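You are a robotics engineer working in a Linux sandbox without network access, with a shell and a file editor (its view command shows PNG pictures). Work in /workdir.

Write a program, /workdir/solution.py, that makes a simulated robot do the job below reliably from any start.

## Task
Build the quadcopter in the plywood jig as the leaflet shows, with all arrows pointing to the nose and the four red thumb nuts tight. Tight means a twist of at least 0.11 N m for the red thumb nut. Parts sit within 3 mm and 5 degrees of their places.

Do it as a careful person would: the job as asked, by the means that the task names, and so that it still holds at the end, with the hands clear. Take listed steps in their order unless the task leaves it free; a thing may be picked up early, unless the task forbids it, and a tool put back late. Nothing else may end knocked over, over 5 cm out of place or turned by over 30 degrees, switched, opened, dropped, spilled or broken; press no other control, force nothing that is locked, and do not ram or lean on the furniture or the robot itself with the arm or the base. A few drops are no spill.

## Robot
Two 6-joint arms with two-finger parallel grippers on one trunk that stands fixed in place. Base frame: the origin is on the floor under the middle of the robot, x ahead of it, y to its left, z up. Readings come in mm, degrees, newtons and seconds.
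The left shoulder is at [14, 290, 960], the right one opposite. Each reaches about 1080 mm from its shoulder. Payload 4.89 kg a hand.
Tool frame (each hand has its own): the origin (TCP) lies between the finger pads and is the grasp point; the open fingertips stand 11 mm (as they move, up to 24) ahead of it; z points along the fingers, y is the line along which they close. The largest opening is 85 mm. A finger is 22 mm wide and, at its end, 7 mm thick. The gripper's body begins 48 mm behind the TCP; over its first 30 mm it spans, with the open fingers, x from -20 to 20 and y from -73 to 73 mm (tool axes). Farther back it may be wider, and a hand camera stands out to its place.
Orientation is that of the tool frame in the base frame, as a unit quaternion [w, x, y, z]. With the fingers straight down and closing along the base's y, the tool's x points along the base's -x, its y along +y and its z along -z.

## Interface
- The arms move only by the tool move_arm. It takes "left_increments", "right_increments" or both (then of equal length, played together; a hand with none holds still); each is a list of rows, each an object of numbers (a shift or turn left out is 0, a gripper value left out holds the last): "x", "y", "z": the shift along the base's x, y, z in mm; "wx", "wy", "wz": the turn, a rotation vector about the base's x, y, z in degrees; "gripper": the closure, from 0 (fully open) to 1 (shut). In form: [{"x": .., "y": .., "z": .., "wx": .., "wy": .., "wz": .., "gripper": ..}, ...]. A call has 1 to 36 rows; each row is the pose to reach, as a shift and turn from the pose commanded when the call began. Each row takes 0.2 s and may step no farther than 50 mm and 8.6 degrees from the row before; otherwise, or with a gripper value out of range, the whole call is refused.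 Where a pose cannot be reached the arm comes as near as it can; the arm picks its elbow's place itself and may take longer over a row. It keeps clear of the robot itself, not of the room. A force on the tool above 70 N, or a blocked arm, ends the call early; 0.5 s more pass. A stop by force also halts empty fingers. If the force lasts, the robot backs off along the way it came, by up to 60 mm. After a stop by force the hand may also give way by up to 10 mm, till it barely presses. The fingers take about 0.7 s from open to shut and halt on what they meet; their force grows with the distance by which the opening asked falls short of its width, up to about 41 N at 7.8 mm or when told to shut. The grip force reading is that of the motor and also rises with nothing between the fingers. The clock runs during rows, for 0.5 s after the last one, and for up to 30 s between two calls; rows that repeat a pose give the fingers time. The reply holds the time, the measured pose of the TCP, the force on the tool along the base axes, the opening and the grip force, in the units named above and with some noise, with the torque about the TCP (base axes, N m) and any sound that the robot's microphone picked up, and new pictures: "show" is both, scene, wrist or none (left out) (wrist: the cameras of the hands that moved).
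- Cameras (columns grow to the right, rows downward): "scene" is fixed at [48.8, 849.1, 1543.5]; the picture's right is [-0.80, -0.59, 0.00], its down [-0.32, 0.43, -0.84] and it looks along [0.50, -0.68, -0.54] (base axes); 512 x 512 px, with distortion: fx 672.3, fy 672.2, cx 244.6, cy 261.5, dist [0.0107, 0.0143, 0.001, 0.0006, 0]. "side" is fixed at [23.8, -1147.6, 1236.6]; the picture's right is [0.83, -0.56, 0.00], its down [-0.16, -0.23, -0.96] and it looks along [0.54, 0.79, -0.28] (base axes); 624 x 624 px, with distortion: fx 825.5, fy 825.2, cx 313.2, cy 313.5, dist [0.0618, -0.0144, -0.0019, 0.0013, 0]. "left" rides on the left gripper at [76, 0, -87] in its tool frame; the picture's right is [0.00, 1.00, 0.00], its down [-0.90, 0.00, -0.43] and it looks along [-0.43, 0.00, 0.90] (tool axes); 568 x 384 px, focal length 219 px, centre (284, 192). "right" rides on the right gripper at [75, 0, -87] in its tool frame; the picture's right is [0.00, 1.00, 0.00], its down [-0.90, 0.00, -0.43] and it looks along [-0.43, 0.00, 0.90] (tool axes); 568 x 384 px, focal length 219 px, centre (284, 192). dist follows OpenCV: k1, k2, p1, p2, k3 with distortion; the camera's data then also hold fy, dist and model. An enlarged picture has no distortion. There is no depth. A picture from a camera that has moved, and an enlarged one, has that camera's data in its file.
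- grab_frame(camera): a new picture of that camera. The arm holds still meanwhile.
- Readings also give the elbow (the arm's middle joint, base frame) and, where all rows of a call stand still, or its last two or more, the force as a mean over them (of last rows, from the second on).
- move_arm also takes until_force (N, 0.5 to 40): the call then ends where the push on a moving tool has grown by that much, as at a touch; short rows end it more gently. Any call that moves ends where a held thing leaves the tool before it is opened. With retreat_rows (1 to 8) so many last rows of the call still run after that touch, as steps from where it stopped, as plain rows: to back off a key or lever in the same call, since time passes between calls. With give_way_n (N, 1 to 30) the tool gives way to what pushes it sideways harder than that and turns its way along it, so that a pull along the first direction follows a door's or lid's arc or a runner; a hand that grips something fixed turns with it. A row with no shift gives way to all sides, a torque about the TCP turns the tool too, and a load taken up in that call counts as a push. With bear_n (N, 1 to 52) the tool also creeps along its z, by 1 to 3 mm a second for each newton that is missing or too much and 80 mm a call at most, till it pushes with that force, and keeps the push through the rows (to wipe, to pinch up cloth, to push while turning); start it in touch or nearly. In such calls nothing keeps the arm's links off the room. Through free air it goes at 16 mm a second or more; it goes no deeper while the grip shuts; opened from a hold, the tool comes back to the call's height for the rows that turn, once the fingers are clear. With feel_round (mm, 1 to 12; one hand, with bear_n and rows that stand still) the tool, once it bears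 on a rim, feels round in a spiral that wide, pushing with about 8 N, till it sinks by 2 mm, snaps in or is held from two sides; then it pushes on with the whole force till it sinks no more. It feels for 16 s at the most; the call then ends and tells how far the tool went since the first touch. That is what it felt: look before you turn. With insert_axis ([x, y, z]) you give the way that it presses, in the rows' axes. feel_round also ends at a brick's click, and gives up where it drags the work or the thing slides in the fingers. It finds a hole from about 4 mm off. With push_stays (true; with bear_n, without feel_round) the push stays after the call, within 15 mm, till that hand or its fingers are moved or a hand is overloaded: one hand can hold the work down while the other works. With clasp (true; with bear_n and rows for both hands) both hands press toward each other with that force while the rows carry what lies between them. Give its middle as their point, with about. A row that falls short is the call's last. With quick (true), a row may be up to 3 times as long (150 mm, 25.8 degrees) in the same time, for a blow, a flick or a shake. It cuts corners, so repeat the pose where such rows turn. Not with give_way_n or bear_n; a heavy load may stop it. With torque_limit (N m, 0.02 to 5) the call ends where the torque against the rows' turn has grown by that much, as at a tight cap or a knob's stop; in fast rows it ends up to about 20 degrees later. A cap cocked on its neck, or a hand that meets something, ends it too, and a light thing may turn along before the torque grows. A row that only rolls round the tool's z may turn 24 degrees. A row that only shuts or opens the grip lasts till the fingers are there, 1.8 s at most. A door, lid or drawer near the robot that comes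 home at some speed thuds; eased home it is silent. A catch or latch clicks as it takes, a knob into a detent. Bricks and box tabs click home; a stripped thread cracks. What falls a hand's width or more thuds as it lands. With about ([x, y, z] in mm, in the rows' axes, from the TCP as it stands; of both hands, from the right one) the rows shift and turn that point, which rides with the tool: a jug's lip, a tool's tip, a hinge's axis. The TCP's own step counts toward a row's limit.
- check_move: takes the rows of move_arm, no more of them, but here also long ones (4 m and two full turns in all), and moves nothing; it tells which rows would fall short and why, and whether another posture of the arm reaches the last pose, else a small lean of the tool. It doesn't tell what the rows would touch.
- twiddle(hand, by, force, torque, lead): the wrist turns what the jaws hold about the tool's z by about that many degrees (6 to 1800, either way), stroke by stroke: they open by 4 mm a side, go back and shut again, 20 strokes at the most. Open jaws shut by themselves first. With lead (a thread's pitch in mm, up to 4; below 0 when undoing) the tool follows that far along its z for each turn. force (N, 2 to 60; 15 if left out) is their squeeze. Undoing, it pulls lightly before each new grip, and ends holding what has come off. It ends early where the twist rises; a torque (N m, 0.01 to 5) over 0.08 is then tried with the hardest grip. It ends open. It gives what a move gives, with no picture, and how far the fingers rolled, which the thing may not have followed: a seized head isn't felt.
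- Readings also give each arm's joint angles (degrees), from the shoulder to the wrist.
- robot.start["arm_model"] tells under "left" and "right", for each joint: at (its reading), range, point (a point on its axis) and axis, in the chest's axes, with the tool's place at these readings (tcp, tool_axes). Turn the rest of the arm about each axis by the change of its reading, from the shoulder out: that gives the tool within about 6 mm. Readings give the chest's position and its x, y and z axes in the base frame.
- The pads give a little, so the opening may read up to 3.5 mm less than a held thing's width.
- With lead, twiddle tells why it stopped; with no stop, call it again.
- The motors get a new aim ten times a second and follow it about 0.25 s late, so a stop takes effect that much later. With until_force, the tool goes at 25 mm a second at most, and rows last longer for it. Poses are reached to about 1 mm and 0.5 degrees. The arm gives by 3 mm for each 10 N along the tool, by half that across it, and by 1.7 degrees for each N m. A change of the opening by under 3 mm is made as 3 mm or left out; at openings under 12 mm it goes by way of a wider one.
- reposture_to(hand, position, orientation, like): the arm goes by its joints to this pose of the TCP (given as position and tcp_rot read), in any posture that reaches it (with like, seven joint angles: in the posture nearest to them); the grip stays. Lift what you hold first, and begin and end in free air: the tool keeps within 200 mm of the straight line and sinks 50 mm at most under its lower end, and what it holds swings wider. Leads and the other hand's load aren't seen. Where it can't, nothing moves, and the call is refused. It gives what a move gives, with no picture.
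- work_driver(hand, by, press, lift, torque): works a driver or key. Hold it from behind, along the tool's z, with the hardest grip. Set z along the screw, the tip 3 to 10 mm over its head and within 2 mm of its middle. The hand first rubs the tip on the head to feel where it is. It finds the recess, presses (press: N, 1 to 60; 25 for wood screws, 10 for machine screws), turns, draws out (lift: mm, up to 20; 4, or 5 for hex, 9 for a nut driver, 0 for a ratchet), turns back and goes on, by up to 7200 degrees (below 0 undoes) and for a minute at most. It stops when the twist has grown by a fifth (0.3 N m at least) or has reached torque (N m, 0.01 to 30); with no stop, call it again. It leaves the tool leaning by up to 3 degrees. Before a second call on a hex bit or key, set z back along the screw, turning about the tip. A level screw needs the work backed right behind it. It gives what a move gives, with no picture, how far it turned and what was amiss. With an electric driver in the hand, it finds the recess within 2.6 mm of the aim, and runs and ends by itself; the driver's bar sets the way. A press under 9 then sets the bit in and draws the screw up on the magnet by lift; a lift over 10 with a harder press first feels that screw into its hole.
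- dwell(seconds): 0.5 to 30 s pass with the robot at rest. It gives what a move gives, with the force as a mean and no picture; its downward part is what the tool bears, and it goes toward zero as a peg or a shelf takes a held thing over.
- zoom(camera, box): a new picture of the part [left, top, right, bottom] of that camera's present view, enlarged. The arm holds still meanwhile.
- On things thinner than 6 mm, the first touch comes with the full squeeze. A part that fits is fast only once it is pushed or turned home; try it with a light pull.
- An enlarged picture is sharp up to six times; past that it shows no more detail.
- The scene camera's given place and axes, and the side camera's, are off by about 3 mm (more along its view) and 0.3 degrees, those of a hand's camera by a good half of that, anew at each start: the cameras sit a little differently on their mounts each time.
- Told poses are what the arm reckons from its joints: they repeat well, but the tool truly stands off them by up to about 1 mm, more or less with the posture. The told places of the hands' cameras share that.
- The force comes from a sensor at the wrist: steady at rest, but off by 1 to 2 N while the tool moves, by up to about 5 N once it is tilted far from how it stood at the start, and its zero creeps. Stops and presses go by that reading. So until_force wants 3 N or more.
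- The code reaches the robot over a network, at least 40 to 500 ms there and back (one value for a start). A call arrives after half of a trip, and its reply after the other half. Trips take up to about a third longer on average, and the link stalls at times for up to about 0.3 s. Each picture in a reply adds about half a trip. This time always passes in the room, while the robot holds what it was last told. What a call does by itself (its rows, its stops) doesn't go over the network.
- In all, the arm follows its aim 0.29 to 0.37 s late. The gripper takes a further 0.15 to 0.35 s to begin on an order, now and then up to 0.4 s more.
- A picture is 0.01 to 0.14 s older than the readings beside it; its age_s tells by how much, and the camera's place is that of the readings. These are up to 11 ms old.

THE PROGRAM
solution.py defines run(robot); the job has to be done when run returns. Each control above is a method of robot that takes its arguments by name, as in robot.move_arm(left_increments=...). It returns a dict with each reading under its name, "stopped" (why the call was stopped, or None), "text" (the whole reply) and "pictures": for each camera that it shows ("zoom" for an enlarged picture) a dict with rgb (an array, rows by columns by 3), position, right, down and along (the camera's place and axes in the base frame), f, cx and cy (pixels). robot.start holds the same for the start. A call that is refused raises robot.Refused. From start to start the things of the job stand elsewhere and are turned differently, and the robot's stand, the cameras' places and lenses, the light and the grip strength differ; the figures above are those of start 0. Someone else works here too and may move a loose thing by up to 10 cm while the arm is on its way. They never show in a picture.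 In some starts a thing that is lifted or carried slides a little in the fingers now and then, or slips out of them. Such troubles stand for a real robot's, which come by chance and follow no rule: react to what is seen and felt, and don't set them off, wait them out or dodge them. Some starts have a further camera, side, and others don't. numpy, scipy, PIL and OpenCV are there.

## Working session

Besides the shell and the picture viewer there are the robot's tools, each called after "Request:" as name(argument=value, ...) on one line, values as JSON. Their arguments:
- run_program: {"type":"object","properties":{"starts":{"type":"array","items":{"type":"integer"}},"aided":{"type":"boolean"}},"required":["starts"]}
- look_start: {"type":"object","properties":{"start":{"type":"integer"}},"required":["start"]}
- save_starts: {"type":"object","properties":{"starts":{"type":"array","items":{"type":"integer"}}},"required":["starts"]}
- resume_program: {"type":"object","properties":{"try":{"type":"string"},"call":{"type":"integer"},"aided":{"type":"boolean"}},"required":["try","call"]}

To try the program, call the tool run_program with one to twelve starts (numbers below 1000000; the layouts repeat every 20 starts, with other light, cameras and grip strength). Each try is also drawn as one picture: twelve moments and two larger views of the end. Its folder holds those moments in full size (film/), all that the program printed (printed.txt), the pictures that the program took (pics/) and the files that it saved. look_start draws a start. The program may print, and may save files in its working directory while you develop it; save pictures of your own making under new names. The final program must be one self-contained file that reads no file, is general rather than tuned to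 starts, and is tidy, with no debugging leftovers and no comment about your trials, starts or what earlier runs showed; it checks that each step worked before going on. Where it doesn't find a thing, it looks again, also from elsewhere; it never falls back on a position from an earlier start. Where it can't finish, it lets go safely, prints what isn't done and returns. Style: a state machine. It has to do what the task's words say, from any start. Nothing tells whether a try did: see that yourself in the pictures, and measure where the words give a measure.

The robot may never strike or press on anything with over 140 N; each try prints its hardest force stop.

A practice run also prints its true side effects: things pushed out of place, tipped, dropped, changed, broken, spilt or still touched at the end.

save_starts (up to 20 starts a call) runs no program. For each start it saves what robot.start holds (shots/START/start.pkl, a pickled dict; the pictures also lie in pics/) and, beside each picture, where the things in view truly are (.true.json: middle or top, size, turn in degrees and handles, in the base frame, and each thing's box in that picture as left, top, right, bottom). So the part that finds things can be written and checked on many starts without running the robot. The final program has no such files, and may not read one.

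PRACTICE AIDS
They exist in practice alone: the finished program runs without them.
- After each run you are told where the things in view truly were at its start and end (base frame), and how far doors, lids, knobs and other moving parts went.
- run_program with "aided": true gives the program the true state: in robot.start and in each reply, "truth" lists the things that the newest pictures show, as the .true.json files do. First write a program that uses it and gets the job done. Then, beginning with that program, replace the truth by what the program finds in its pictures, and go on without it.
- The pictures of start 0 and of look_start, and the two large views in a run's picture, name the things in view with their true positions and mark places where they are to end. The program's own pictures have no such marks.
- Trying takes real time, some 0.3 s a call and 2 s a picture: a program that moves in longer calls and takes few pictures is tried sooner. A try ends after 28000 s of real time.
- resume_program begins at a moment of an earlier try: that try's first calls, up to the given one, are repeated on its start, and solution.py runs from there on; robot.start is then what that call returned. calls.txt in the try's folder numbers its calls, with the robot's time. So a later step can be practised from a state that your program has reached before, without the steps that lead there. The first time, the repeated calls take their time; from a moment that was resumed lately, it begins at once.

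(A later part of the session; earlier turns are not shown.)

```bash
cd /workdir && md5sum solution.py dev/final_028.py && cat dev/probe1.py && ls runs | tail -30
```

```text
5eeff43804aa65029d98f1957dfa43fe  solution.py
5eeff43804aa65029d98f1957dfa43fe  dev/final_028.py
"""Build the quadcopter in its jig.

Lengths are in mm and angles in degrees.  A pose is a 4x4 matrix.  Each part has its own
frame: origin on its underside, x toward the nose (for an arm: toward the motor), z up.
"""
import functools
import itertools
from collections import Counter, namedtuple

import cv2
import numpy as np
from scipy.spatial import ConvexHull
from scipy.spatial.transform import Rotation

# ---------------------------------------------------------------- poses

UP = np.array([0.0, 0.0, 1.0])


def shift(x=0.0, y=0.0, z=0.0):
    pose = np.eye(4)
    pose[:3, 3] = x, y, z
    return pose


def turn(x=0.0, y=0.0, z=0.0):
    """The pose that turns by the rotation vector (x, y, z)."""
    pose = np.eye(4)
    pose[:3, :3] = Rotation.from_rotvec([x, y, z], degrees=True).as_matrix()
    return pose


def level_pose(x, y, z, yaw):
    return shift(x, y, z) @ turn(z=yaw)


def inverse(pose):
    return np.linalg.inv(pose)


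def apply(pose, points):
    return np.asarray(points, float) @ pose[:3, :3].T + pose[:3, 3]


def place(pose):
    return pose[:3, 3]


def rotation_vector(pose):
    return Rotation.from_matrix(pose[:3, :3]).as_rotvec(degrees=True)


def nudged(pose, step):
    """The pose shifted by step[:3] and turned about its own origin by step[3:]."""
    result = turn(*step[3:]) @ pose
    result[:3, 3] = place(pose) + step[:3]
    return result


def difference(pose, origin):
    """The step for which nudged(origin, step) is pose."""
    return np.r_[place(pose) - place(origin), rotation_vector(pose @ inverse(origin))]


def heading(pose):
    return np.degrees(np.arctan2(pose[1, 0], pose[0, 0]))


def lean(pose):
    """The angle between the pose's z and the vertical."""
    return np.degrees(np.arccos(np.clip(pose[2, 2], -1, 1)))


def wrap(angle):
    return (angle + 180) % 360 - 180


def unit(vectors):
    vectors = np.asarray(vectors, float)
    return vectors / np.maximum(np.linalg.norm(vectors, axis=-1, keepdims=True), 1e-9)


def norm(vector):
    return float(np.linalg.norm(vector))


# ---------------------------------------------------------------- shapes

COLOUR = {name: np.array(rgb, float) for name, rgb in {
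    "black": (25, 26, 30), "grey": (95, 95, 102), "white": (200, 200, 200),
    "ground": (140, 140, 110), "wood": (165, 130, 85), "orange": (205, 95, 30),
    "blue": (35, 80, 165), "yellow": (200, 165, 30), "gold": (175, 130, 35),
    "purple": (75, 35, 115), "green": (25, 100, 45), "red": (165, 25, 25),
    "bench": (120, 150, 130), "paper": (190, 160, 170)}.items()}

Edges = namedtuple("Edges", "points tangents walls contrast slants")
# A convex piece of one colour.
Lump = namedtuple("Lump", "colour corners")
# From where an edge counts: a range of the sine of the angle at which its wall shows.
ALWAYS, WALL_HIDDEN, WALL_IN_VIEW = (-1.0, 1.0), (-1.0, 0.1), (0.3, 1.0)


def arc(x, y, radius, start=0, end=360):
    angles = np.radians(np.linspace(start, end, max(4, int(abs(end - start) / 12))))
    return [(x + radius * np.cos(a), y + radius * np.sin(a)) for a in angles]


def rectangle(x0, x1, y0, y1):
    return [(x1, y0), (x1, y1), (x0, y1), (x0, y0), (x1, y0)]


def rounded(x, y, radius):
    """A rectangle about the origin with half sides x and y and round corners."""
    a, b = x - radius, y - radius
    return mirrored(arc(a, b, radius, 0, 90) + arc(-a, b, radius, 90, 180))


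def arrow(tail, neck, tip, shaft, head):
    return mirrored([(tip, 0), (neck, head), (neck, shaft), (tail, shaft)])


def mirrored(left_half):
    """A closed outline from its left half, which runs from the nose to the tail."""
    return left_half + [(x, -y) for x, y in reversed(left_half)] + left_half[:1]


def corners(x, y):
    return [(x, y), (-x, y), (-x, -y), (x, -y)]


def outline(path, z, inner, outer, wall=0.0, step=1.5, slants=ALWAYS):
    """Edge samples along a path at height z with the colour `inner` to its left.

    `outer` may name several colours.  With the same colour on both sides, any step in colour
    counts.  `wall` is how far the inner colour runs down the side, for silhouettes.
    """
    path = np.array(path, float)
    legs = np.diff(path, axis=0)
    lengths = np.linalg.norm(legs, axis=1)
    path, legs, lengths = path[:-1][lengths > 1e-6], legs[lengths > 1e-6], lengths[lengths > 1e-6]
    ends = np.cumsum(lengths)
    count = max(int(round(ends[-1] / step)), 2 if len(legs) == 1 else 12)
    along = (np.arange(count) + 0.5) * ends[-1] / count
    leg = np.searchsorted(ends, along)
    tangents = unit(legs[leg])
    points = path[leg] + tangents * (along - ends[leg] + lengths[leg])[:, None]
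    contrast = unit(sum(unit(COLOUR[inner] - COLOUR[name]) for name in outer.split()))
    return Edges(np.c_[points, np.full(count, z)], np.c_[tangents, np.zeros(count)], np.full(count, float(wall)),
                 np.tile(contrast, (count, 1)), np.tile(slants, (count, 1)))


def hole(x, y, radius, z, around, within, wall=0.0):
    return outline(arc(x, y, radius, 360, 0), z, around, within, wall, step=1.0)


def flanks(left_path, z, inner, outer, wall=0.0):
    """An open outline on the left side, running tailward, and its mirror image."""
    right_path = [(x, -y) for x, y in reversed(left_path)]
    return joined([outline(path, z, inner, outer, wall) for path in (left_path, right_path)])


def moved(edges, pose):
    return edges._replace(points=apply(pose, edges.points), tangents=edges.tangents @ pose[:3, :3].T)


def joined(pieces):
    return Edges(*(np.concatenate(column) for column in zip(*pieces)))


def spots(xs, ys, z):
    """A grid of points at height z, mirrored to both sides."""
    return np.array([(x, side * y, z) for x in xs for y in ys for side in (1, -1)], float)


def ring_spots(x, radius, z):
    return np.array([(a, b, z) for a, b in arc(x, 0, radius)[::3]])


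def block(x0, x1, y0, y1, z0, z1):
    return [[x0, y0, z0], [x1, y1, z1]]


def column(x, y, radius, z0, z1):
    return block(x - radius, x + radius, y - radius, y + radius, z0, z1)


def drum(x, y, radius, z0, z1):
    """Two crossed blocks that enclose an upright cylinder more closely than one."""
    return [block(x - a, x + a, y - b, y + b, z0, z1) for a, b in itertools.permutations((radius, 0.71 * radius))]


def corner_points(blocks):
    return np.array([point for low, high in np.asarray(blocks, float) for point in itertools.product(*zip(low, high))])


def slab(colour, *bounds):
    return Lump(colour, corner_points([block(*bounds)]))


def rod(colour, start, end, radius, end_radius=None):
    ring = np.array(arc(0, 0, 1, 0, 348)[::2]) @ np.linalg.svd([np.subtract(end, start)])[2][1:]
    return Lump(colour, np.r_[start + radius * ring, end + (end_radius or radius) * ring])


def hidden(eye, points, bodies):
    """Which points a body hides from the eye.  A body is (pose, blocks)."""
    result = np.zeros(len(points), bool)
    for pose, blocks in bodies:
        local = inverse(pose)
        start = apply(local, eye)
        rays = apply(local, points) - start
        rays[np.abs(rays) < 1e-9] = 1e-9
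        crossings = (np.asarray(blocks)[:, :, None, :] - start) / rays
        enter, leave = crossings.min(1).max(2), crossings.max(1).min(2)
        short_of_point = 1 - 0.5 / np.linalg.norm(rays, axis=1)
        result |= ((enter < leave) & (enter < short_of_point) & (leave > 0)).any(0)
    return result


# ---------------------------------------------------------------- the gripper

WIDE_OPEN, FINGER_WIDTH = 85.0, 22.0
FINGERS_DOWN = turn(y=180)
# The camera, the box opposite it and the wrist, in the tool frame.
HAND_BLOCKS = [block(38, 98, -14, 14, -125, -80), block(-57, -38, -23, 23, -140, -77),
               block(-62, 62, -62, 62, -305, -185)]


def fingertip_lead(opening):
    """How far the fingertips stand ahead of the TCP."""
    return np.sqrt(57.5 ** 2 - (opening / 2 - 5.5) ** 2) - 33.1


def gripper_blocks(opening, margin=0.0):
    """The palm, the fingers and their linkage in the tool frame."""
    tip, inner = fingertip_lead(opening), opening / 2
    blocks = [block(-38, 38, -38, 38, -190, -75), block(-20, 20, -20, 20, -75, -48)]
    for x, near, far, z0, z1 in ((11, inner, inner + 7.5, tip - 38, tip),
                                 (9, inner + 6, inner + 14, tip - 38, tip - 17),
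                                 (13.5, inner + 1, inner + 27, tip - 55, tip - 36),
                                 (20, min(inner, 14), max(inner + 31, 62), -90, tip - 46)):
        blocks += [block(-x, x, near, far, z0, z1), block(-x, x, -far, -near, z0, z1)]
    return np.array(blocks, float) + np.array([[-margin], [margin]])


def open_gripper_edges():
    """Straight edges of the open pads and of the palm, as the hand's camera sees them."""
    dark_on_left = [((-10.39, -42.44, -24.77), (-11.11, -42.79, 4.53)), ((-6.18, -42.82, 11.96), (5.15, -42.68, 11.63)),
                    ((9.53, -43.66, 10.26), (9.10, -50.05, 10.92)), ((11.14, -44.10, 5.29), (11.15, -44.10, -24.85)),
                    ((10.91, -49.39, -24.60), (11.15, -49.21, 5.19)), ((10.77, -7.81, -48.20), (10.85, -14.85, -48.25)),
                    ((10.65, -0.53, -50.09), (10.66, -6.84, -48.41)),
                    ((10.36, -15.38, -48.60), (10.05, -15.46, -50.10))]
    lines = np.array(dark_on_left)
    lines = np.concatenate([lines, lines[:, ::-1] * [1, -1, 1]])
    starts, legs = lines[:, :1], lines[:, 1:] - lines[:, :1]
    points = (starts + legs * np.linspace(0.04, 0.96, 12)[:, None]).reshape(-1, 3)
    return Edges(points, np.repeat(unit(legs[:, 0]), 12, axis=0), np.zeros(len(points)),
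                 np.tile(unit([-1, -1, -1]), (len(points), 1)), np.tile(ALWAYS, (len(points), 1)))


# ---------------------------------------------------------------- the jig and the parts

# edges: for measuring.  blocks: the room it takes.  looks: (colour, points) pairs for finding
# it upright, where "-colour" means any other colour.  lumps: for finding it in any attitude,
# the most telling one first.
Model = namedtuple("Model", "edges blocks looks lumps round", defaults=[False])

STUDS, POSTS, RINGS = corners(32, 32), corners(15.25, 15.25), corners(106.07, 106.07)
STUD_TOP, POST_TOP, PIN_TOP = 49.0, 32.5, 17.5
POD_X, TRANSMITTER_X = 63.0, -61.0
BOARD_THICKNESS, RAIL_TOP = 12.0, 8.0
PLATE_THICKNESS, BEAM_THICKNESS, DECK_THICKNESS = 2.5, 6.0, 2.0
ESC_HEIGHT, SPACER_HEIGHT, NUT_HEIGHT, NUT_COLLAR = 11.0, 30.0, 12.0, 3.0

NEST = [block(-78, 78, -17, 17, 0, RAIL_TOP), block(78.3, 85.3, -14, 14, 0, 14), block(-85.3, -78.3, -14, 14, 0, 14),
        block(58, 73, 18.3, 25.3, 0, 14), block(58, 73, -25.3, -18.3, 0, 14),
        block(-73, -58, 23.3, 30.3, 0, 14), block(-73, -58, -30.3, -23.3, 0, 14)]
JIG = Model(
    joined([outline(arc(x, y, 20.85), 0, "orange" if x > 0 else "blue", "wood", step=3) for x, y in RINGS]
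           + [outline(arc(x, y, 17.97), 0, "wood", "orange" if x > 0 else "blue", step=3) for x, y in RINGS]
           + [outline(arrow(90, 106.5, 121, 4, 11.6), 0, "black", "wood")]),
    [block(-128, 128, -128, 128, -BOARD_THICKNESS, 0), *NEST],
    [("white", spots(range(-72, 73, 12), (0, 12), RAIL_TOP)), ("wood", spots(range(-45, 46, 15), (28, 40), 0)),
     ("wood", spots((-120, -95, 95), (25, 45), 0)), ("black", spots((96, 103, 109, 112), (1.5,), 0)),
     ("-wood", spots((-140, 140), (0, 40, 80), -BOARD_THICKNESS))],
    [slab("steel", *np.transpose(bounds).ravel()) for bounds in NEST])


def eared_edges(left_nose, z):
    """The outline that the stud plate and the deck share, but for the nose."""
    ears = [flanks([(x + 7.9, 26)] + arc(x, 32, 7.9, 0, 180) + [(x - 7.9, 26)], z, "black", "ground", z)
            for x in (32, -32)]
    sides = [flanks(path, z, "black", "ground", z) for path in (
        [(77.9, 0)] + left_nose, [(21, 22.9), (-21, 22.9)],
        [(-43, 22.9)] + arc(-73.9, 18.9, 4, 90, 180) + [(-77.9, 0)])]
    return ears + sides


def eared_blocks(z):
    return [block(-78, 78, -23, 23, 0, z), block(24, 40, -40, 40, 0.1, z - 0.1), block(-40, -24, -40, 40, 0.1, z - 0.1)]


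def eared_lumps(z):
    return [slab("black", *np.transpose(bounds).ravel()) for bounds in eared_blocks(z)]


BESIDE_EARS = np.r_[spots((-70, -50, -12, 0, 12, 50, 70), (29,), 1), spots((-84, 84), (0, 12), 1)]

PLATE = Model(
    joined(eared_edges(arc(73.9, 13.9, 4, 0, 90) + [(52, 17.9), (46, 22.9), (43, 22.9)], PLATE_THICKNESS)
           + [outline(arrow(32.9, 39.4, 47.5, 2.3, 6), PLATE_THICKNESS, "white", "black", step=1)]),
    eared_blocks(PLATE_THICKNESS) + [column(x, y, 2, 0, STUD_TOP) for x, y in STUDS]
    + [column(x, y, 1.5, 0, POST_TOP) for x, y in POSTS]
    + [column(x, y, 1.5, 0, PIN_TOP)
       for x, y in ((POD_X, 13), (POD_X, -13), (TRANSMITTER_X, 10), (TRANSMITTER_X, -10))],
    [("black", spots((-72, -50, -30, -5, 5, 25, 56, 72), (3, 13), 2)), ("black", spots((-32, 32), (26, 36), 2)),
     ("white", spots((36, 40, 42), (0.5,), 2.5)), ("-black", BESIDE_EARS)],
    eared_lumps(PLATE_THICKNESS) + [slab("steel", 33, 45, -3.5, 3.5, 0.5, 2.7)]
    + [rod("steel", (x, y, 2), (x, y, STUD_TOP), 2) for x, y in STUDS])

DECK = Model(
    joined(eared_edges(arc(73.9, 18.9, 4, 0, 90) + [(43, 22.9)], DECK_THICKNESS)
           + [hole(x, y, 2.3, DECK_THICKNESS, "black", "ground", DECK_THICKNESS) for x, y in STUDS]
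           + [outline(rectangle(-54.8, 54.8, -17.8, 17.8), 4.6, "grey", "black", step=3)]),
    eared_blocks(DECK_THICKNESS) + [block(-55, 55, -18, 18, 0, 5)],
    [("black", spots((-73, -61, 61, 73), (4, 16), 2)), ("black", spots((-32, 32), (25, 37), 2)),
     ("grey", spots(range(-48, 49, 16), (3, 13), 5)), ("-black", BESIDE_EARS)],
    [slab("steel", -54.8, 54.8, -17.8, 17.8, 1, 4.6)] + eared_lumps(DECK_THICKNESS))


def motor_arm(colour):
    """An arm's origin is where the middle of the quadcopter will be."""
    top = BEAM_THICKNESS - 0.2
    sides = [flanks(path, top, "black", "ground", top) for path in (
        [(102, 6.55), (90.5, 6.8)], [(72, 7.1), (50, 7.5), (18, 7.3)], [(14.55, 4.5), (14.55, 0)])]
    holes = [hole(21.57, 0, 1.85, top, "black", "ground", top), hole(45.25, 0, 2.2, top, "black", "ground", top)]
    bands = [outline(rectangle(x, x + 15.5, -7.2, 7.2), 7.6, colour, "black", slants=WALL_HIDDEN)
             for x in (73.45, 103.45)]
    plug = outline(rectangle(57.2, 65.1, -4.6, 4.6), 8.15, "yellow", "black", step=1, slants=WALL_HIDDEN)
    return Model(
        joined(sides + holes + bands
               + [plug, outline(arc(150, 0, 16), 25.5, colour, "grey", step=4, slants=WALL_HIDDEN)]),
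        [block(14.5, 135, -7.5, 7.5, 0, top), block(57, 119, -7.2, 7.2, 0, 8), *drum(150, 0, 16.5, -10.5, 26),
         column(150, 0, 3, 26, 40)],
        [(colour, spots((77, 85, 107, 115), (3.5,), 7.5)), (colour, ring_spots(150, 14, 25.5)),
         ("black", spots((19, 29, 37, 52), (3.5,), top)), ("yellow", spots((61,), (1,), 8.2)),
         ("-black", np.r_[spots((20, 40, 60, 96), (14,), top), spots((7,), (2,), top)])],
< truncated lines 351-1957 >
...ay.middle - lost.middle) / 500 - stray.score)
            yield from filter(None, (bench.identify(stray, self.views_around(stray)) for stray in strays[:2]))

    def views_around(self, part):
        """Close views of a part from up to three sides."""
        yaw, height = heading(self.bench.jig) + 180, 230 if part.kind in LONG_PARTS else 170
        obstacles, solid, routes = self.bench.obstacles(), hand_solid(0, WIDE_OPEN), {side: [] for side in SIDES}
        for side, aside in itertools.product(SIDES, ((0, 0.65, 0), (-0.4, 0, 0), (0, -0.65, 0))):
            tools = map(self.raised, overlooks(part.middle + height * apply(turn(z=yaw), aside), yaw, height))
            clear = (tool for tool in tools if strain(side, tool) < 3 and not crowding(tool, solid, obstacles))
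            routes[side] += itertools.islice(clear, 1)
        self.use(max(SIDES, key=lambda side: (len(routes[side]), side == self.hand.side)))
        views = []
        for tool in routes[self.hand.side]:
            self.travel(tool, WIDE_OPEN)
            views.append(self.hand.look(part.corners, margin=40))
        return views

    # ------------------------------------------------------------ picking up

    def prejudice(self, side, grasp):
        """A cost for changing hands, and for a grasp that has failed."""
        return (side != self.hand.side) + self.blame[grasp.grip] + self.blame[side, grasp.tilt, grasp.opening]

    def blame_grasp(self, growth=1):
        grasp = self.plan.grasp
        self.blame[grasp.grip] = 3 + growth * self.blame[grasp.grip]
        self.blame[self.plan.side, grasp.tilt, grasp.opening] += 2

    def choose(self):
        seats = self.bench.next_seats()
        if not seats:
            return self.finish
        if self.exhausted("choice", 16):
            return self.give_up(f"the {seats[0].kind} could not be fitted")
        move = self.bench.next_move(self.prejudice)
        if not move:
            return self.search_again
        self.part, self.seat, self.plan = move
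        return self.approach

    def look_from_above(self):
        """A view of the part from a pose over the grasp that shows as much of it as may be."""
        hand, part, grasp = self.hand, self.part, self.plan.grasp
        obstacles, solid = self.bench.obstacles(), hand_solid(grasp.opening, grasp.opening)
        above = self.raised(self.plan.start @ grasp.pose)
        aside = [shift(*up * UP - way * unit(above[:3, 0] * [1, 1, 0])) @ above
                 for up in (0, 60) for way in (60, 30, 0)]
        aside = [pose for pose in aside if strain(hand.side, pose) < 6 and not crowding(pose, solid, obstacles)]
        points = apply(part.pose, part.model.edges.points)
        self.travel(max(aside + [above], key=lambda pose: min(share_in_view(pose, points), 0.8)), grasp.opening)
        return hand.look(part.corners, margin=25)

    def approach(self):
        """Look at the part from above, then from just over the grasp.  A toppled one has just been measured."""
        self.use(self.plan.side)
        hand, part, grasp = self.hand, self.part, self.plan.grasp
        if part.toppled:
            self.travel(hovering(self.plan.start @ grasp.pose), grasp.opening)
            return self.grasp
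        planned, variant, first = part.pose, inverse(part.pose) @ self.plan.start, self.look_from_above()
        score, part.pose = refine(part.kind, planned, [Colours(first)])
        if score < (0.3 if part.fallen else 0.45):
            self.blame_grasp()
            return self.search_nearby
        if norm(difference(part.pose, planned)) > 7:
            return self.choose
        self.travel(hovering(part.pose @ variant @ grasp.pose))
        second = hand.look(part.corners)
        spread = (2, 2, 3, 2, 2, 3) if part.kind in LONG_PARTS else (2, 2, 2, 0.1, 0.1, 3)
        fit = fit_edges(part.model.edges, part.pose, [first, second], spread, (2, 1.5, 1, 0.6, 0.4))
        if fit_edges(part.model.edges, fit.pose, [second], (0.3,) * 6, (0.6, 0.4)).support < 0.4:
            self.blame_grasp()
            return self.search_fallen if self.exhausted("doubt", 1) else self.choose
        part.pose, self.plan = fit.pose, self.plan._replace(start=fit.pose @ variant)
        return self.grasp

    def grasp(self):
        hand, grasp = self.hand, self.plan.grasp
        tool = self.plan.start @ grasp.pose
        hand.feel_down(tool, [(4, 2.5), (-grasp.grip.deeper, 1.5)], 5, way_up(tool))
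        if hand.pose[2, 3] - tool[2, 3] < 2:
            if hand.shut_on(grasp.width, grasp.opening - grasp.width - 3 if grasp.is_pinch else 2):
                held = inverse(hand.pose) @ self.plan.start
                centring = -place(held @ grasp.pose)[1]
                self.held = self.gripped = shift(y=centring) @ held
                return self.lift
            hand.open_to(grasp.opening)
        self.blame_grasp(growth=4)
        self.rise()
        return self.search_fallen if self.part.fallen else self.choose

    def measure_held(self):
        """Measure how the part lies in the hand.  Gives whether it is there.  A pinched one is only felt."""
        hand, model = self.hand, self.part.model
        if self.plan.grasp.is_pinch:
            return True
        points = apply(hand.pose @ self.held, model.edges.points)
        shown = ~hidden(place(hand.pose @ CAMERA), points, [(hand.pose, gripper_blocks(hand.held_width))])
        fit, has_moved = track_held(model, hand.look(points[shown] if shown.any() else points, margin=9), self.gripped)
        if fit.support < 0.45:
            return False
        self.held = fit.pose
        if has_moved:
            self.gripped = fit.pose
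        return True

    def lift(self):
        self.hand.move(shift(z=30) @ self.hand.aim, pace=8)
        if not self.measure_held():
            return self.put_back
        return self.align if self.seat else self.put_down

    def recover(self):
        """The part has slipped out: it may have gone down its guides, or it lies below the hand."""
        self.part.pose = self.hand.pose @ self.held
        self.held, self.hand.held_width = None, 0.0
        if self.trouble:
            return self.finish
        over_seat = self.seat and norm(difference(self.part.pose, self.goal())[:2]) < 5
        return self.release if over_seat else self.search_fallen

    # ------------------------------------------------------------ putting down

    def holding_at(self, pose, height=0.0):
        """The tool pose that holds the part at a height over a pose."""
        return shift(z=height) @ pose @ inverse(self.held)

    def put_back(self):
        """Return the part to where it was taken, to take it anew."""
        self.blame_grasp()
        self.plan = self.plan._replace(goal=self.plan.start)
        self.seat = None
        return self.put_down

    def put_down(self):
        goal = self.plan.goal
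        self.travel(self.raised(self.holding_at(goal)))
        self.measure_held()
        self.hand.feel_down(self.holding_at(goal), [(4, 4), (-5, 1)], force=4)
        self.part.pose = goal
        return self.release

    def release(self):
        self.held, grasp = None, self.plan.grasp
        self.hand.open_to(grasp.opening if grasp.is_pinch else min(grasp.opening, grasp.width + 9))
        self.rise()
        if self.trouble:
            return self.finish
        if self.plan.goal is not self.plan.start:
            self.blame.clear()
        return self.check if self.seat else self.search_fallen if grasp.is_pinch else self.choose

    # ------------------------------------------------------------ fitting

    def goal(self):
        """The seat's pose as last measured, in the variant that was planned."""
        return min(variants(self.seat.kind, self.bench.plate @ self.seat.pose),
                   key=lambda pose: norm(difference(pose, self.plan.goal)))

    def short(self):
        """How far the held part is above its seat."""
        return (self.hand.pose @ self.held)[2, 3] - self.goal()[2, 3]

    def look_at_work(self):
        """A view of the assembly or the empty jig, with what the held part hides of it."""
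        extent = spots((-80, 80), (60,), 0) if self.bench.fitted else spots((-125, 125), (125,), -RAIL_TOP)
        points = apply(self.bench.plate, extent)
        view = self.hand.look(points[apply(inverse(self.hand.pose), points)[:, 0] > -150])
        return view, [(view.tool @ self.held, self.part.model.blocks)]

    def align(self):
        """Measure the work from two heights over the seat, and the part in the hand."""
        rise = self.seat.rise
        self.travel(self.raised(self.holding_at(self.goal(), rise + 25)))
        if not self.measure_held():
            return self.put_back
        sights = [self.look_at_work()]
        self.bench.measure_work(sights)
        self.hand.move(self.holding_at(self.goal(), rise + 7), pace=12)
        self.bench.measure_work(sights + [self.look_at_work()])
        return self.insert if self.measure_held() else self.put_back

    def lower(self, pose, force):
        """Lower the held part to a pose until a touch.  Gives whether it has come home."""
        self.hand.feel_down(self.holding_at(pose), [(self.seat.rise - 3, 1), (4, 3), (-6, 1)], force)
        return self.short() < (NUT_PERCH + 1.7 if self.seat.kind == "thumb nut" else SEAT_TOLERANCE)

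    def insert(self):
        """Lower the part onto its guides: gently, then firmly, and in a later try feeling round for them."""
        hand, rise = self.hand, self.seat.rise
        home = self.lower(self.goal(), 5) or self.lower(self.goal(), 8)
        if not home and self.measure_held() and self.tries["insert"] and self.short() > rise / 2:
            hand.feel_round()
            felt = difference(hand.pose @ self.held, self.goal())
            home = norm(felt[:2]) < 3 and self.lower(shift(*felt[:2]) @ self.goal(), 8)
        if self.seat.kind == "thumb nut" and home:
            return self.tighten
        if home or self.short() < rise / 2 and self.seat.kind != "thumb nut":
            return self.release
        hand.move(self.holding_at(self.goal(), rise + 7), pace=5)
        if self.exhausted("insert", 2):
            del self.tries["insert"]
            return self.put_back
        return self.align

    def tighten(self):
        """Run the nut down its stud, from a grip square to the stud, until the wrist feels the torque."""
        hand, grasp = self.hand, self.plan.grasp
        square = self.held is not None and norm(difference(self.held, inverse(grasp.pose))) < 2
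        height = np.clip(self.part.pose[2, 3] - self.goal()[2, 3] if self.held is None else self.short(), 3, 6)
        self.held = None
        for call in range(5):
            if call or not square:
                hand.open_to(grasp.width + 9)
                hand.move(shift(z=max(height, 1)) @ self.goal() @ grasp.pose, pace=5)
            reply = hand.twiddle(by=1800, force=20, torque=TIGHT_TORQUE, lead=THREAD_PITCH)
            height -= THREAD_PITCH * float(reply["fingers rolled"]) / 360
            if "torque asked" in (reply["stopped"] or ""):
                hand.twiddle(by=120, force=20, torque=FINAL_TORQUE, lead=THREAD_PITCH)
                self.part.tight = True
                break
        return self.release

    def check(self):
        """Look for the part on its guides."""
        bench, part, goal = self.bench, self.part, self.goal()
        view = self.hand.look(apply(goal, part.solid.corners), margin=30)
        bench.measure_work([(view, [(goal, part.model.blocks)])])
        fit = measure_on_guides(part.model, view, self.goal(), self.seat.rise, bench.fitted_bodies())
        part.pose = fit.pose
        return self.judge if fit.support > 0.35 else self.search_fallen

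    def judge(self):
        """Count the part as fitted if it lies in its seat, and a nut if it is tight there."""
        bench, part, goal = self.bench, self.part, self.goal()
        offset = (part.corners - apply(goal, part.solid.corners)).mean(0)
        angle = min(norm(difference(pose, goal)[3:]) for pose in variants(part.kind, part.pose))
        if norm(offset[:2]) > 3 or angle > 12:
            part.tight = False
        elif part.kind == "thumb nut" and offset[2] < self.seat.rise and (offset[2] > 2.8 or not part.tight):
            if self.exhausted("tighten", 3):
                return self.give_up("a thumb nut does not go tight")
            self.use(self.plan.side)
            self.travel(self.raised(goal @ self.plan.grasp.pose))
            return self.tighten
        elif offset[2] <= 2.8:
            bench.loose.remove(part)
            bench.fitted.append(self.seat)
            self.tries.clear()
        return self.choose

    # ------------------------------------------------------------ ending

    def give_up(self, trouble):
        self.trouble = self.trouble or trouble
        return self.finish if self.held is None else self.put_back

    def finish(self):
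        for side in (self.hand.side, *SIDES):
            self.park(side)
        return self.report

    def report(self):
        left = Counter(seat.kind for seat in (self.bench.empty_seats() if self.bench else SEATS))
        if left:
            print(f"Stopped because {self.trouble or 'the arm is blocked'}.  Not fitted:",
                  ", ".join(f"{count} x {kind}" for kind, count in left.items()))
        else:
            print("The quadcopter is built and its four thumb nuts are tight.")


def run(robot):
    Builder(robot).run()


def run(robot):
    b = Builder(robot); b.bench = Bench(level_pose(785, -20, 752, 180)); b.bench.fitted = list(SEATS); b.parked = set(SIDES)
    for h in b.hands.values(): h.view(SURVEY_BOXES[0])
    b.use("right"); h = b.hand; K = "right_increments"
    g = next(g for g in grasps("thumb nut") if not g.tilt)
    for seat in SEATS[-4:]:
        goals = [shift(z=1) @ v @ g.pose for v in variants("thumb nut", b.bench.plate @ seat.pose)]
        t = min(goals, key=lambda t: strain("right", t))
        b.travel(shift(z=25) @ t, 25); h.move(t, pace=4); h.move(t, pace=4)
        h.note(robot.move_arm(**{K: [{"gripper": 1}] * 6}))
        r = h.note(robot.dwell(seconds=1)); z0 = r["right_ft_torque"][2]; out = []
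        for k in range(1, 11):
            robot.move_arm(**{K: [{"wz": -0.7}] * 3}); r = h.note(robot.dwell(seconds=0.5))
            out.append(f"{-0.7 * k:.1f}:{r['right_ft_torque'][2] - z0:.3f}")
        print(place(t).round(), "width", r["right_width"], " ".join(out))
        h.lose_track(); h.open_to(25); b.rise()
    b.finish()
025_start107
025_start108
025_start109
026_start110
026_start111
026_start112
026_start113
026_start114
026_start115
026_start116
026_start117
026_start118
026_start119
027_start1041
027_start1046
027_start1048
027_start1052
027_start1057
027_start1059
028_start120
028_start121
028_start122
028_start123
028_start124
028_start125
028_start126
028_start127
028_start128
028_start129
029_start120
```

```bash
cd /workdir && grep -n "def \|^class " solution.py | head -220
```

```text
20:def shift(x=0.0, y=0.0, z=0.0):
26:def turn(x=0.0, y=0.0, z=0.0):
33:def level_pose(x, y, z, yaw):
37:def inverse(pose):
41:def apply(pose, points):
45:def place(pose):
49:def rotation_vector(pose):
53:def nudged(pose, step):
60:def difference(pose, origin):
65:def heading(pose):
69:def lean(pose):
74:def wrap(angle):
78:def unit(vectors):
83:def norm(vector):
103:def arc(x, y, radius, start=0, end=360):
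108:def rectangle(x0, x1, y0, y1):
112:def rounded(x, y, radius):
118:def arrow(tail, neck, tip, shaft, head):
122:def mirrored(left_half):
127:def corners(x, y):
131:def outline(path, z, inner, outer, wall=0.0, step=1.5, slants=ALWAYS):
152:def hole(x, y, radius, z, around, within, wall=0.0):
156:def flanks(left_path, z, inner, outer, wall=0.0):
162:def moved(edges, pose):
166:def joined(pieces):
170:def spots(xs, ys, z):
175:def ring_spots(x, radius, z):
179:def block(x0, x1, y0, y1, z0, z1):
183:def column(x, y, radius, z0, z1):
187:def drum(x, y, radius, z0, z1):
192:def corner_points(blocks):
196:def slab(colour, *bounds):
200:def rod(colour, start, end, radius, end_radius=None):
205:def hidden(eye, points, bodies):
229:def fingertip_lead(opening):
234:def gripper_blocks(opening, margin=0.0):
246:def open_gripper_edges():
289:def eared_edges(left_nose, z):
299:def eared_blocks(z):
303:def eared_lumps(z):
331:def motor_arm(colour):
418:def nut_edges(rim):
453:class Seat:
456:    def __init__(self, kind, x, y, z, guide_top, yaw=0.0):
486:class View:
489:    def __init__(self, picture, mount=CAMERA, opening=None):
502:    def eye(self):
505:    def depth(self, points):
508:    def project(self, points):
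512:    def rays(self, pixels):
516:    def on_level(self, pixels, z):
520:    def contains(self, pixels, margin=0):
524:    def sees(self, points, bodies=(), margin=2):
531:def sample(image, pixels):
536:def match_edges(view, edges, pose, reach, bodies):
572:def fit_pieces(pieces, pose, spread, reaches, expected=None, axes=np.eye(3)):
598:def fit_edges(edges, pose, views, spread, reaches, bodies=(), **prior):
602:def camera_mount(pictures):
628:def ramp(values, zero, one):
632:def casts(red, blue):
637:class Colours:
640:    def __init__(self, view, bodies=()):
652:    def bench_colour(view):
662:    def __getitem__(self, name):
667:    def classify(self, name):
691:def plan_view(colours, name, xs, ys, z):
705:def match_looks(model, colours, low, high, z, cell):
726:    def pose_at(i, j):
732:def search(model, colours, low, high, z, most=1):
750:def looks_score(model, pose, colours, bodies=()):
764:def refine(kind, pose, colours):
776:def track_held(model, view, held):
787:    def fit_from(x, z, pitch, spread):
801:def measure_on_guides(model, view, seated, rise, bodies):
823:def skin_of(kind, count):
845:def painting(view, layers, margin=0):
857:class Evidence:
863:    def __init__(self, kind, shades, known):
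873:    def scale(self, point):
877:    def spottiness(self, points, radius):
884:    def weigh(self, skin, rotations, hearts, blur):
903:    def overlap(self, pose):
910:def likely_places(kind, evidence, middle, reach, level, allowed, most):
925:def attitude_score(kind, evidence, pose):
934:def find_attitude(kind, evidence, heart, level):
967:def polish(kind, pose, views, bodies):
981:def nut_on_end(heart, views, bodies):
986:    def fit_with(rim):
1008:def wrist_link(side, wrist, axis):
1015:def posture(side, tools):
1025:def tool_pose(side, point, axis, roll):
1031:def strain(side, tools, full_roll=FULL_ROLL):
1039:def line(side, start, end, pace, turn_pace=7.0):
1057:def edge_points(blocks, step=3.0):
1068:def distances(points, blocks):
1074:class Solid:
1077:    def __init__(self, blocks):
1083:    def edges(self):
1088:def part_solid(kind):
1093:def hand_solid(narrow, wide):
1099:class Obstacle:
1102:    def __init__(self, pose, solid=None, points=None):
1108:    def gap(self, pose, solid):
1118:def crowding(pose, solid, obstacles):
1142:def grips(yaws, width, tips, x=0.0, cost=0.0, deeper=0.0):
1186:class Grasp:
1189:    def __init__(self, cost, grip, pose, opening, tilt):
1193:    def clears(self, itself):
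1198:def grasps(kind):
1213:def pinches(kind):
1227:def variants(kind, pose):
1233:def efforts(kind, side, sites, choices, full_roll=FULL_ROLL):
1245:def best_site(sites, costs, grasp, obstacles, bound=np.inf):
1257:class Transfers:
1260:    def __init__(self, kind, start, obstacles, prejudice=lambda side, grasp: 0):
1268:    def best(self, choices, goals, full_roll=FULL_ROLL):
1301:class Part:
1302:    def __init__(self, kind, pose, score=1.0):
1308:    def toppled(self):
1312:    def heart(self):
1316:    def middle(self):
1320:    def corners(self):
1324:    def body(self):
1327:    def obstacle(self):
1330:    def is_near(self, other):
1333:    def clashes(self, other):
1341:class Bench:
1344:    def __init__(self, jig):
1354:    def level(self):
1357:    def local(self, points):
1360:    def ground(self, point):
1367:    def on_bench(self, points):
1372:    def leaflet_at(self, x):
1375:    def seated(self, seats):
1379:    def fitted_bodies(self):
1382:    def obstacles(self, *but):
1389:    def empty_seats(self):
1392:    def next_seats(self):
1397:    def missing(self):
1403:    def relocate(self, measured, expected):
1408:    def measure_work(self, sights):
1421:    def measure_surroundings(self, views):
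1436:    def sight(self, kinds, views):
1451:    def take_stock(self, sightings, views):
1462:    def strays(self, kind, views, point, radius, most):
1474:    def identify(self, stray, views):
1497:    def next_move(self, prejudice):
1503:    def move_one_of(self, parts, prejudice):
1520:    def blockers(self, part, seat):
1525:    def plan_fitting(self, part, transfers, seat):
1533:    def free_places(self, part, attitudes):
1553:    def plan_putting_down(self, part, transfers):
1561:        def places(attitudes, most):
1564:        def to_a_seat(start):
1568:        def to_lie(attitudes):
1581:    def plan_stopover(transfers, choices, places, above, plan_onward):
1602:def share_in_view(tool, points):
1608:class Halted(Exception):
1612:class Dropped(Exception):
1616:class Hand:
1617:    def __init__(self, robot, side):
1625:    def note(self, reply):
1632:    def lose_track(self):
1637:    def pose(self):
1642:    def aim(self):
1648:    def play(self, poses, opening=None, **options):
1665:    def move(self, *poses, pace=40.0, opening=None):
1682:    def feel_down(self, tool, legs, force, way=UP):
1694:    def feel_round(self):
1698:    def twiddle(self, **options):
1704:    def shut_on(self, width, excess):
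1710:    def open_to(self, opening):
1716:    def picture(self, box):
1721:    def view(self, box):
1724:    def look(self, points, margin=6.0):
1734:    def calibrate(self):
1758:def overlooks(target, yaw, height, least_slant=0):
1764:def overlook(side, *view):
1770:def way_up(tool):
1775:def hovering(tool):
1780:class Builder:
1783:    def __init__(self, robot):
1794:    def run(self):
1804:    def exhausted(self, what, most):
1811:    def use(self, side):
1819:    def park(self, side):
1825:    def raised(self, tool):
1833:    def forward(self, tool):
1839:    def travel(self, goal, opening=None):
1851:    def rise(self):
1854:    def back_off(self):
1867:    def find_jig(self):
1880:    def scan(self, side, x, y, height=320):
1888:    def survey(self):
1895:    def look_for(self, kind, stations, height):
1905:    def station_over(self, part):
1909:    def search_nearby(self):
1916:    def search_again(self):
1930:    def search_fallen(self):
1948:    def sightings(self, lost):
1957:    def views_around(self, part):
1974:    def prejudice(self, side, grasp):
1978:    def blame_grasp(self, growth=1):
1983:    def choose(self):
1995:    def look_from_above(self):
2007:    def approach(self):
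2031:    def grasp(self):
2046:    def measure_held(self):
2061:    def lift(self):
2067:    def recover(self):
2078:    def holding_at(self, pose, height=0.0):
2082:    def put_back(self):
2089:    def put_down(self):
2097:    def release(self):
2109:    def goal(self):
2114:    def short(self):
2118:    def look_at_work(self):
2125:    def align(self):
2137:    def lower(self, pose, force):
2142:    def insert(self):
```

```bash
cd /workdir && sed -n 1595,1866p solution.py
```

```text
ROWS_PER_CALL = 36
FINGER_BOXES = ([142, 192, 426, 384], [213, 288, 355, 384])
SURVEY_BOXES = ([40, 20, 324, 212], [244, 20, 528, 212])
PAD_GIVE = 4.5  # the opening may read this much less than a held part's width


def share_in_view(tool, points):
    """How many of the points would be in the picture of a hand at this pose (0 to 1)."""
    local = apply(inverse(tool @ CAMERA), points)
    return (np.abs(FOCAL * local[:, :2]) < PICTURE_SIZE / 2 * local[:, 2:]).all(1).mean()


class Halted(Exception):
    """A move through what should be free air was cut short."""


class Dropped(Exception):
    """The held part is no longer between the fingers."""


class Hand:
    def __init__(self, robot, side):
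        self.robot, self.side = robot, side
        self.mount = None
        self.offset = np.zeros(6)  # from the told pose to the one that the camera's data imply
        self.held_width = 0.0
        self.note(robot.start)
        self.lose_track()

    def note(self, reply):
        w, x, y, z = reply[f"{self.side}_tcp_rot"]
        self.told = shift(*reply[f"{self.side}_position"])
        self.told[:3, :3] = Rotation.from_quat([x, y, z, w]).as_matrix()
        self.opening = reply[f"{self.side}_width"]
        return reply

    def lose_track(self):
        """The commanded pose is not known any more.  The readings after the next free moves will tell it."""
        self.commanded, self.free_moves = self.told, 0

    @property
    def pose(self):
        """Where the tool is."""
        return nudged(self.told, self.offset)

    @property
    def aim(self):
        """Where the tool was last sent.  The arm takes a pose only to about a millimetre."""
        return nudged(self.commanded, self.offset)

    # ------------------------------------------------------------ moving

    def play(self, poses, opening=None, **options):
        """Run one call with a row for each pose.  Gives why it was stopped, or None."""
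        steps = [difference(pose, self.aim) for pose in poses]
        rows = [dict(zip(("x", "y", "z", "wx", "wy", "wz"), step.round(3).tolist())) for step in steps]
        if opening is not None:
            rows[0]["gripper"] = float(np.clip(1 - opening / WIDE_OPEN, 0, 1))
        reply = self.note(self.robot.move_arm(**{f"{self.side}_increments": rows}, **options))
        self.commanded, stopped = nudged(self.commanded, steps[-1]), reply["stopped"]
        if self.held_width and self.opening < self.held_width - PAD_GIVE:
            self.lose_track()
            raise Dropped
        if stopped and "as was asked" in stopped:
            self.commanded[2, 3] = self.told[2, 3]
        elif stopped or "bear_n" in options or "out of reach" in reply["text"]:
            self.lose_track()
        return stopped

    def move(self, *poses, pace=40.0, opening=None):
        """Go through free air by way of these poses."""
        path = [self.aim]
        for pose in poses:
            path += line(self.side, path[-1], pose, pace) if norm(difference(pose, path[-1])) > 0.01 else []
        path = path[1:] + path[-1:]
        while path:
            count = sum(1 for _ in itertools.takewhile(
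                lambda pose: norm(difference(pose, self.aim)[3:]) < 160, path[:ROWS_PER_CALL]))
            stopped = self.play(path[:count], opening)
            if stopped or norm(difference(path[count - 1], self.pose)) > 15:
                self.lose_track()
                raise Halted(stopped or "the arm fell short")
            path, opening = path[count:], None
        self.free_moves += 1
        self.commanded = nudged(self.commanded, max(0.2, 1 / self.free_moves) * difference(self.told, self.commanded))

    def feel_down(self, tool, legs, force, way=UP):
        """Go down along a line to a tool pose until a touch.  A leg is (height over it, step size)."""
        heights = [(place(self.aim) - place(tool)) @ way] * 3
        for end, step in legs:
            if end < heights[-1]:
                heights += np.linspace(heights[-1], end, int(np.ceil((heights[-1] - end) / step)) + 1)[1:].tolist()
        path = [shift(*height * way) @ tool for height in heights]
        if norm(difference(path[0], self.aim)) > 5:
            self.move(path[0], pace=10)
        return any(self.play(path[first:first + ROWS_PER_CALL], until_force=force)
                   for first in range(0, len(path), ROWS_PER_CALL))

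    def feel_round(self):
        """Bear down and circle until the held part sinks."""
        self.play([self.aim] * 3, bear_n=8, feel_round=2.5, insert_axis=[0, 0, -1])

    def twiddle(self, **options):
        reply = self.note(self.robot.twiddle(hand=self.side, **options))
        self.held_width = 0.0
        self.lose_track()
        return reply

    def shut_on(self, width, excess):
        """Shut the fingers.  Gives whether they met something of that width, or up to `excess` wider."""
        self.play([self.aim] * 2, opening=0)
        self.held_width = width if -PAD_GIVE < self.opening - width < excess else 0.0
        return bool(self.held_width)

    def open_to(self, opening):
        self.held_width = 0.0
        self.play([self.aim] * 2, opening)

    # ------------------------------------------------------------ looking

    def picture(self, box):
        picture = self.robot.zoom(camera=self.side, box=[int(round(edge)) for edge in box])["pictures"]["zoom"]
        self.offset = difference(View(picture).tool, self.told)
        return picture

    def view(self, box):
        return View(self.picture(box), CAMERA if self.mount is None else self.mount, max(self.opening, self.held_width))

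    def look(self, points, margin=6.0):
        """A view enlarged to take in these points, with a margin in mm."""
        local = apply(inverse(self.pose @ (CAMERA if self.mount is None else self.mount)), points)
        depths = np.maximum(local[:, 2:], 20)
        low = np.maximum((PICTURE_SIZE / 2 + FOCAL * (local[:, :2] - margin) / depths).min(0), 0)
        high = np.minimum((PICTURE_SIZE / 2 + FOCAL * (local[:, :2] + margin) / depths).max(0), PICTURE_SIZE)
        size = PICTURE_SIZE * np.clip(((high - low) / PICTURE_SIZE).max(), 1 / 6, 1)
        corner = np.clip((low + high - size) / 2, 0, PICTURE_SIZE - size)
        return self.view([*corner, *(corner + size)])

    def calibrate(self):
        """Find out how the camera sits on the hand, if that is not known yet."""
        if self.mount is None and self.opening > WIDE_OPEN - 1:
            self.mount = camera_mount([self.picture(box) for box in FINGER_BOXES])


# ---------------------------------------------------------------- the state machine

PARKED = {"left": shift(400, 470, 1080) @ FINGERS_DOWN, "right": shift(380, -440, 1080) @ FINGERS_DOWN}
# Where to look for the jig, in the base frame.
JIG_STATIONS = [("left", 780, 100), ("left", 640, 300), ("right", 780, -200), ("left", 600, 0), ("right", 600, -300)]
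# Where to look for parts, in the jig's frame: at first, and for what did not show from there.
SURVEY_STATIONS = [("left", 85, -220), ("left", -60, -220), ("left", -60, 0), ("left", 85, 0),
                   ("right", 85, 280), ("right", -60, 280), ("right", -230, 300)]
OTHER_STATIONS = [("right", 10, 370), ("right", 140, 360), ("right", -150, 370), ("right", -150, 180),
                  ("right", 10, 160), ("right", 140, 140), ("left", 140, -90), ("left", 10, -110),
                  ("left", -130, -100), ("left", -130, -310), ("left", 10, -330), ("left", 140, -310)]

WELL_SEEN = 0.62
SEAT_TOLERANCE = 2.2
NUT_PERCH = 4.5  # how far above its seat a nut meets the thread
THREAD_PITCH, TIGHT_TORQUE, FINAL_TORQUE = 0.7, 0.125, 0.2


def overlooks(target, yaw, height, least_slant=0):
    """Tool poses whose camera sees a target from a height, ever less steeply."""
    return [level_pose(*target, yaw) @ turn(y=-slant) @ shift(-45, 0, height / np.cos(np.radians(slant)))
            @ FINGERS_DOWN @ shift(*-place(CAMERA)) for slant in range(least_slant, 50, 5)]


def overlook(side, *view):
    """The steepest of these poses that the arm's reach allows."""
    tools = overlooks(*view)
    return next((tool for tool in tools if strain(side, tool) < 2), tools[-1])


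def way_up(tool):
    """The steepest direction that is square to the line on which the fingers close."""
    return unit(UP - tool[2, 1] * tool[:3, 1])


def hovering(tool):
    """The tool pose just over a grasp."""
    return shift(*22 * way_up(tool)) @ tool


class Builder:
    """Each state is a method that gives the next state."""

    def __init__(self, robot):
        self.robot = robot
        self.hands = {side: Hand(robot, side) for side in SIDES}
        self.hand, self.parked = self.hands["left"], set()
        self.bench = self.part = self.seat = self.plan = None
        self.held = None  # the held part's pose in the tool frame, as last measured
        self.gripped = None  # the same when it was taken, or after it last slid
        self.tries = Counter()  # since the last part was fitted
        self.blame = Counter()  # on grasps, since a part was last brought to another place
        self.trouble = None

    def run(self):
        state = self.find_jig
        while state:
            try:
                state = state()
            except Dropped:
                state = self.recover
            except (Halted, self.robot.Refused):
                state = self.report if self.exhausted("halt", 10) else self.back_off

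    def exhausted(self, what, most):
        """Count a try.  Gives whether it is one too many."""
        self.tries[what] += 1
        return self.tries[what] > most

    # ------------------------------------------------------------ getting about

    def use(self, side):
        """Work with this hand from now on, with the other one out of the way."""
        for other in SIDES:
            if other != side:
                self.park(other)
        self.parked.discard(side)
        self.hand = self.hands[side]

    def park(self, side):
        if side not in self.parked:
            self.hand = self.hands[side]
            self.travel(PARKED[side])
            self.parked.add(side)

    def raised(self, tool):
        """The tool pose, raised as far as needed to pass over everything on the bench."""
        points = hand_solid(0, WIDE_OPEN).corners
        if self.held is not None:
            points = np.r_[points, apply(self.held, self.part.solid.corners)]
        board = self.bench.jig[2, 3] if self.bench else BOARD_LEVEL
        return shift(z=max(0, board + CARRY_HEIGHT - apply(tool, points)[:, 2].min())) @ tool

    def forward(self, tool):
        """The tool pose, drawn as far from the leaflet as needed to turn freely."""
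        if not self.bench:
            return tool
        return shift(*max(0, -30 - self.bench.local(place(tool))[0]) * self.bench.jig[:3, 0]) @ tool

    def travel(self, goal, opening=None):
        """Go up, across and down to a tool pose."""
        hand, pace = self.hand, 40 if self.held is None else 22
        start, end = self.raised(hand.aim), self.raised(goal)
        far = norm(difference(end, start)[:2]) > 120 or norm(difference(end, start)[3:]) > 20
        route = [start, self.forward(start), self.forward(end), end] if far else [start, end]
        across = [self.raised(pose) for a, b in zip(route, route[1:]) if norm(difference(a, b)) > 1
                  for pose in line(hand.side, a, b, 0.8 * pace)]
        if norm(difference(start, hand.aim)) > 3 and opening is not None:
            hand.move(start)
        hand.move(start, *across, goal, pace=pace, opening=opening)

    def rise(self):
        self.hand.move(self.raised(shift(z=10) @ self.hand.aim), pace=12)

    def back_off(self):
        """A move was cut short.  Try it once more, and then another way."""
        self.rise()
        if self.trouble or self.tries["halt"] > 6:
            return self.give_up("the arm is blocked")
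        if self.held is not None:
            return self.put_back if self.tries["halt"] % 2 == 0 else self.align if self.seat else self.put_down
        if self.plan:
            self.blame_grasp()
        return self.choose if self.bench else self.find_jig

    # ------------------------------------------------------------ finding the work
```

```bash
cd /workdir && ls runs/029_start120 runs/028_start120; cat runs/029_start120/printed.txt; tail -40 runs/028_start120/calls.txt | cut -c1-260
```

```text
runs/028_start120:
calls.txt
film
film.png
pics
printed.txt
solution.py

runs/029_start120:
calls.txt
film
film.png
pics
printed.txt
solution.py
[753. -52. 830.] width 15.6 -0.7:0.060 -1.4:0.060 -2.1:0.060 -2.8:0.030 -3.5:0.070 -4.2:0.070 -4.9:0.060 -5.6:0.070 -6.3:0.060 -7.0:0.050
[817. -52. 830.] width 15.6 -0.7:0.070 -1.4:0.070 -2.1:0.070 -2.8:0.080 -3.5:0.090 -4.2:0.090 -4.9:0.090 -5.6:0.100 -6.3:0.090 -7.0:0.100
[817.  12. 830.] width 15.6 -0.7:0.080 -1.4:0.080 -2.1:0.080 -2.8:0.060 -3.5:0.060 -4.2:0.060 -4.9:0.070 -5.6:0.070 -6.3:0.060 -7.0:0.070
[753.  12. 830.] width 16.1 -0.7:0.050 -1.4:0.050 -2.1:0.060 -2.8:0.060 -3.5:0.050 -4.2:0.050 -4.9:0.060 -5.6:0.060 -6.3:0.050 -7.0:0.060
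345 1011.5 s zoom
346 1012.3 s zoom
347 1014.1 s move_arm
348 1014.4 s zoom
349 1015.2 s zoom
350 1019.8 s move_arm
351 1083.5 s twiddle
352 1084.7 s move_arm
353 1090.1 s move_arm
354 1093.0 s move_arm
355 1163.8 s twiddle
356 1177.5 s twiddle
357 1178.8 s move_arm
358 1180.2 s move_arm
359 1180.5 s zoom
360 1184.5 s move_arm
361 1184.8 s zoom
362 1187.0 s move_arm
363 1187.3 s zoom
364 1191.1 s move_arm
365 1192.9 s move_arm
366 1194.8 s move_arm
367 1195.0 s zoom
368 1202.1 s move_arm
369 1202.3 s zoom
370 1203.2 s zoom
371 1205.0 s move_arm
372 1205.2 s zoom
373 1206.0 s zoom
374 1210.6 s move_arm
375 1275.4 s twiddle
376 1276.7 s move_arm
377 1282.1 s move_arm
378 1285.0 s move_arm
379 1355.7 s twiddle
380 1370.3 s twiddle
381 1371.5 s move_arm
382 1372.9 s move_arm
383 1373.2 s zoom
384 1379.0 s move_arm
```

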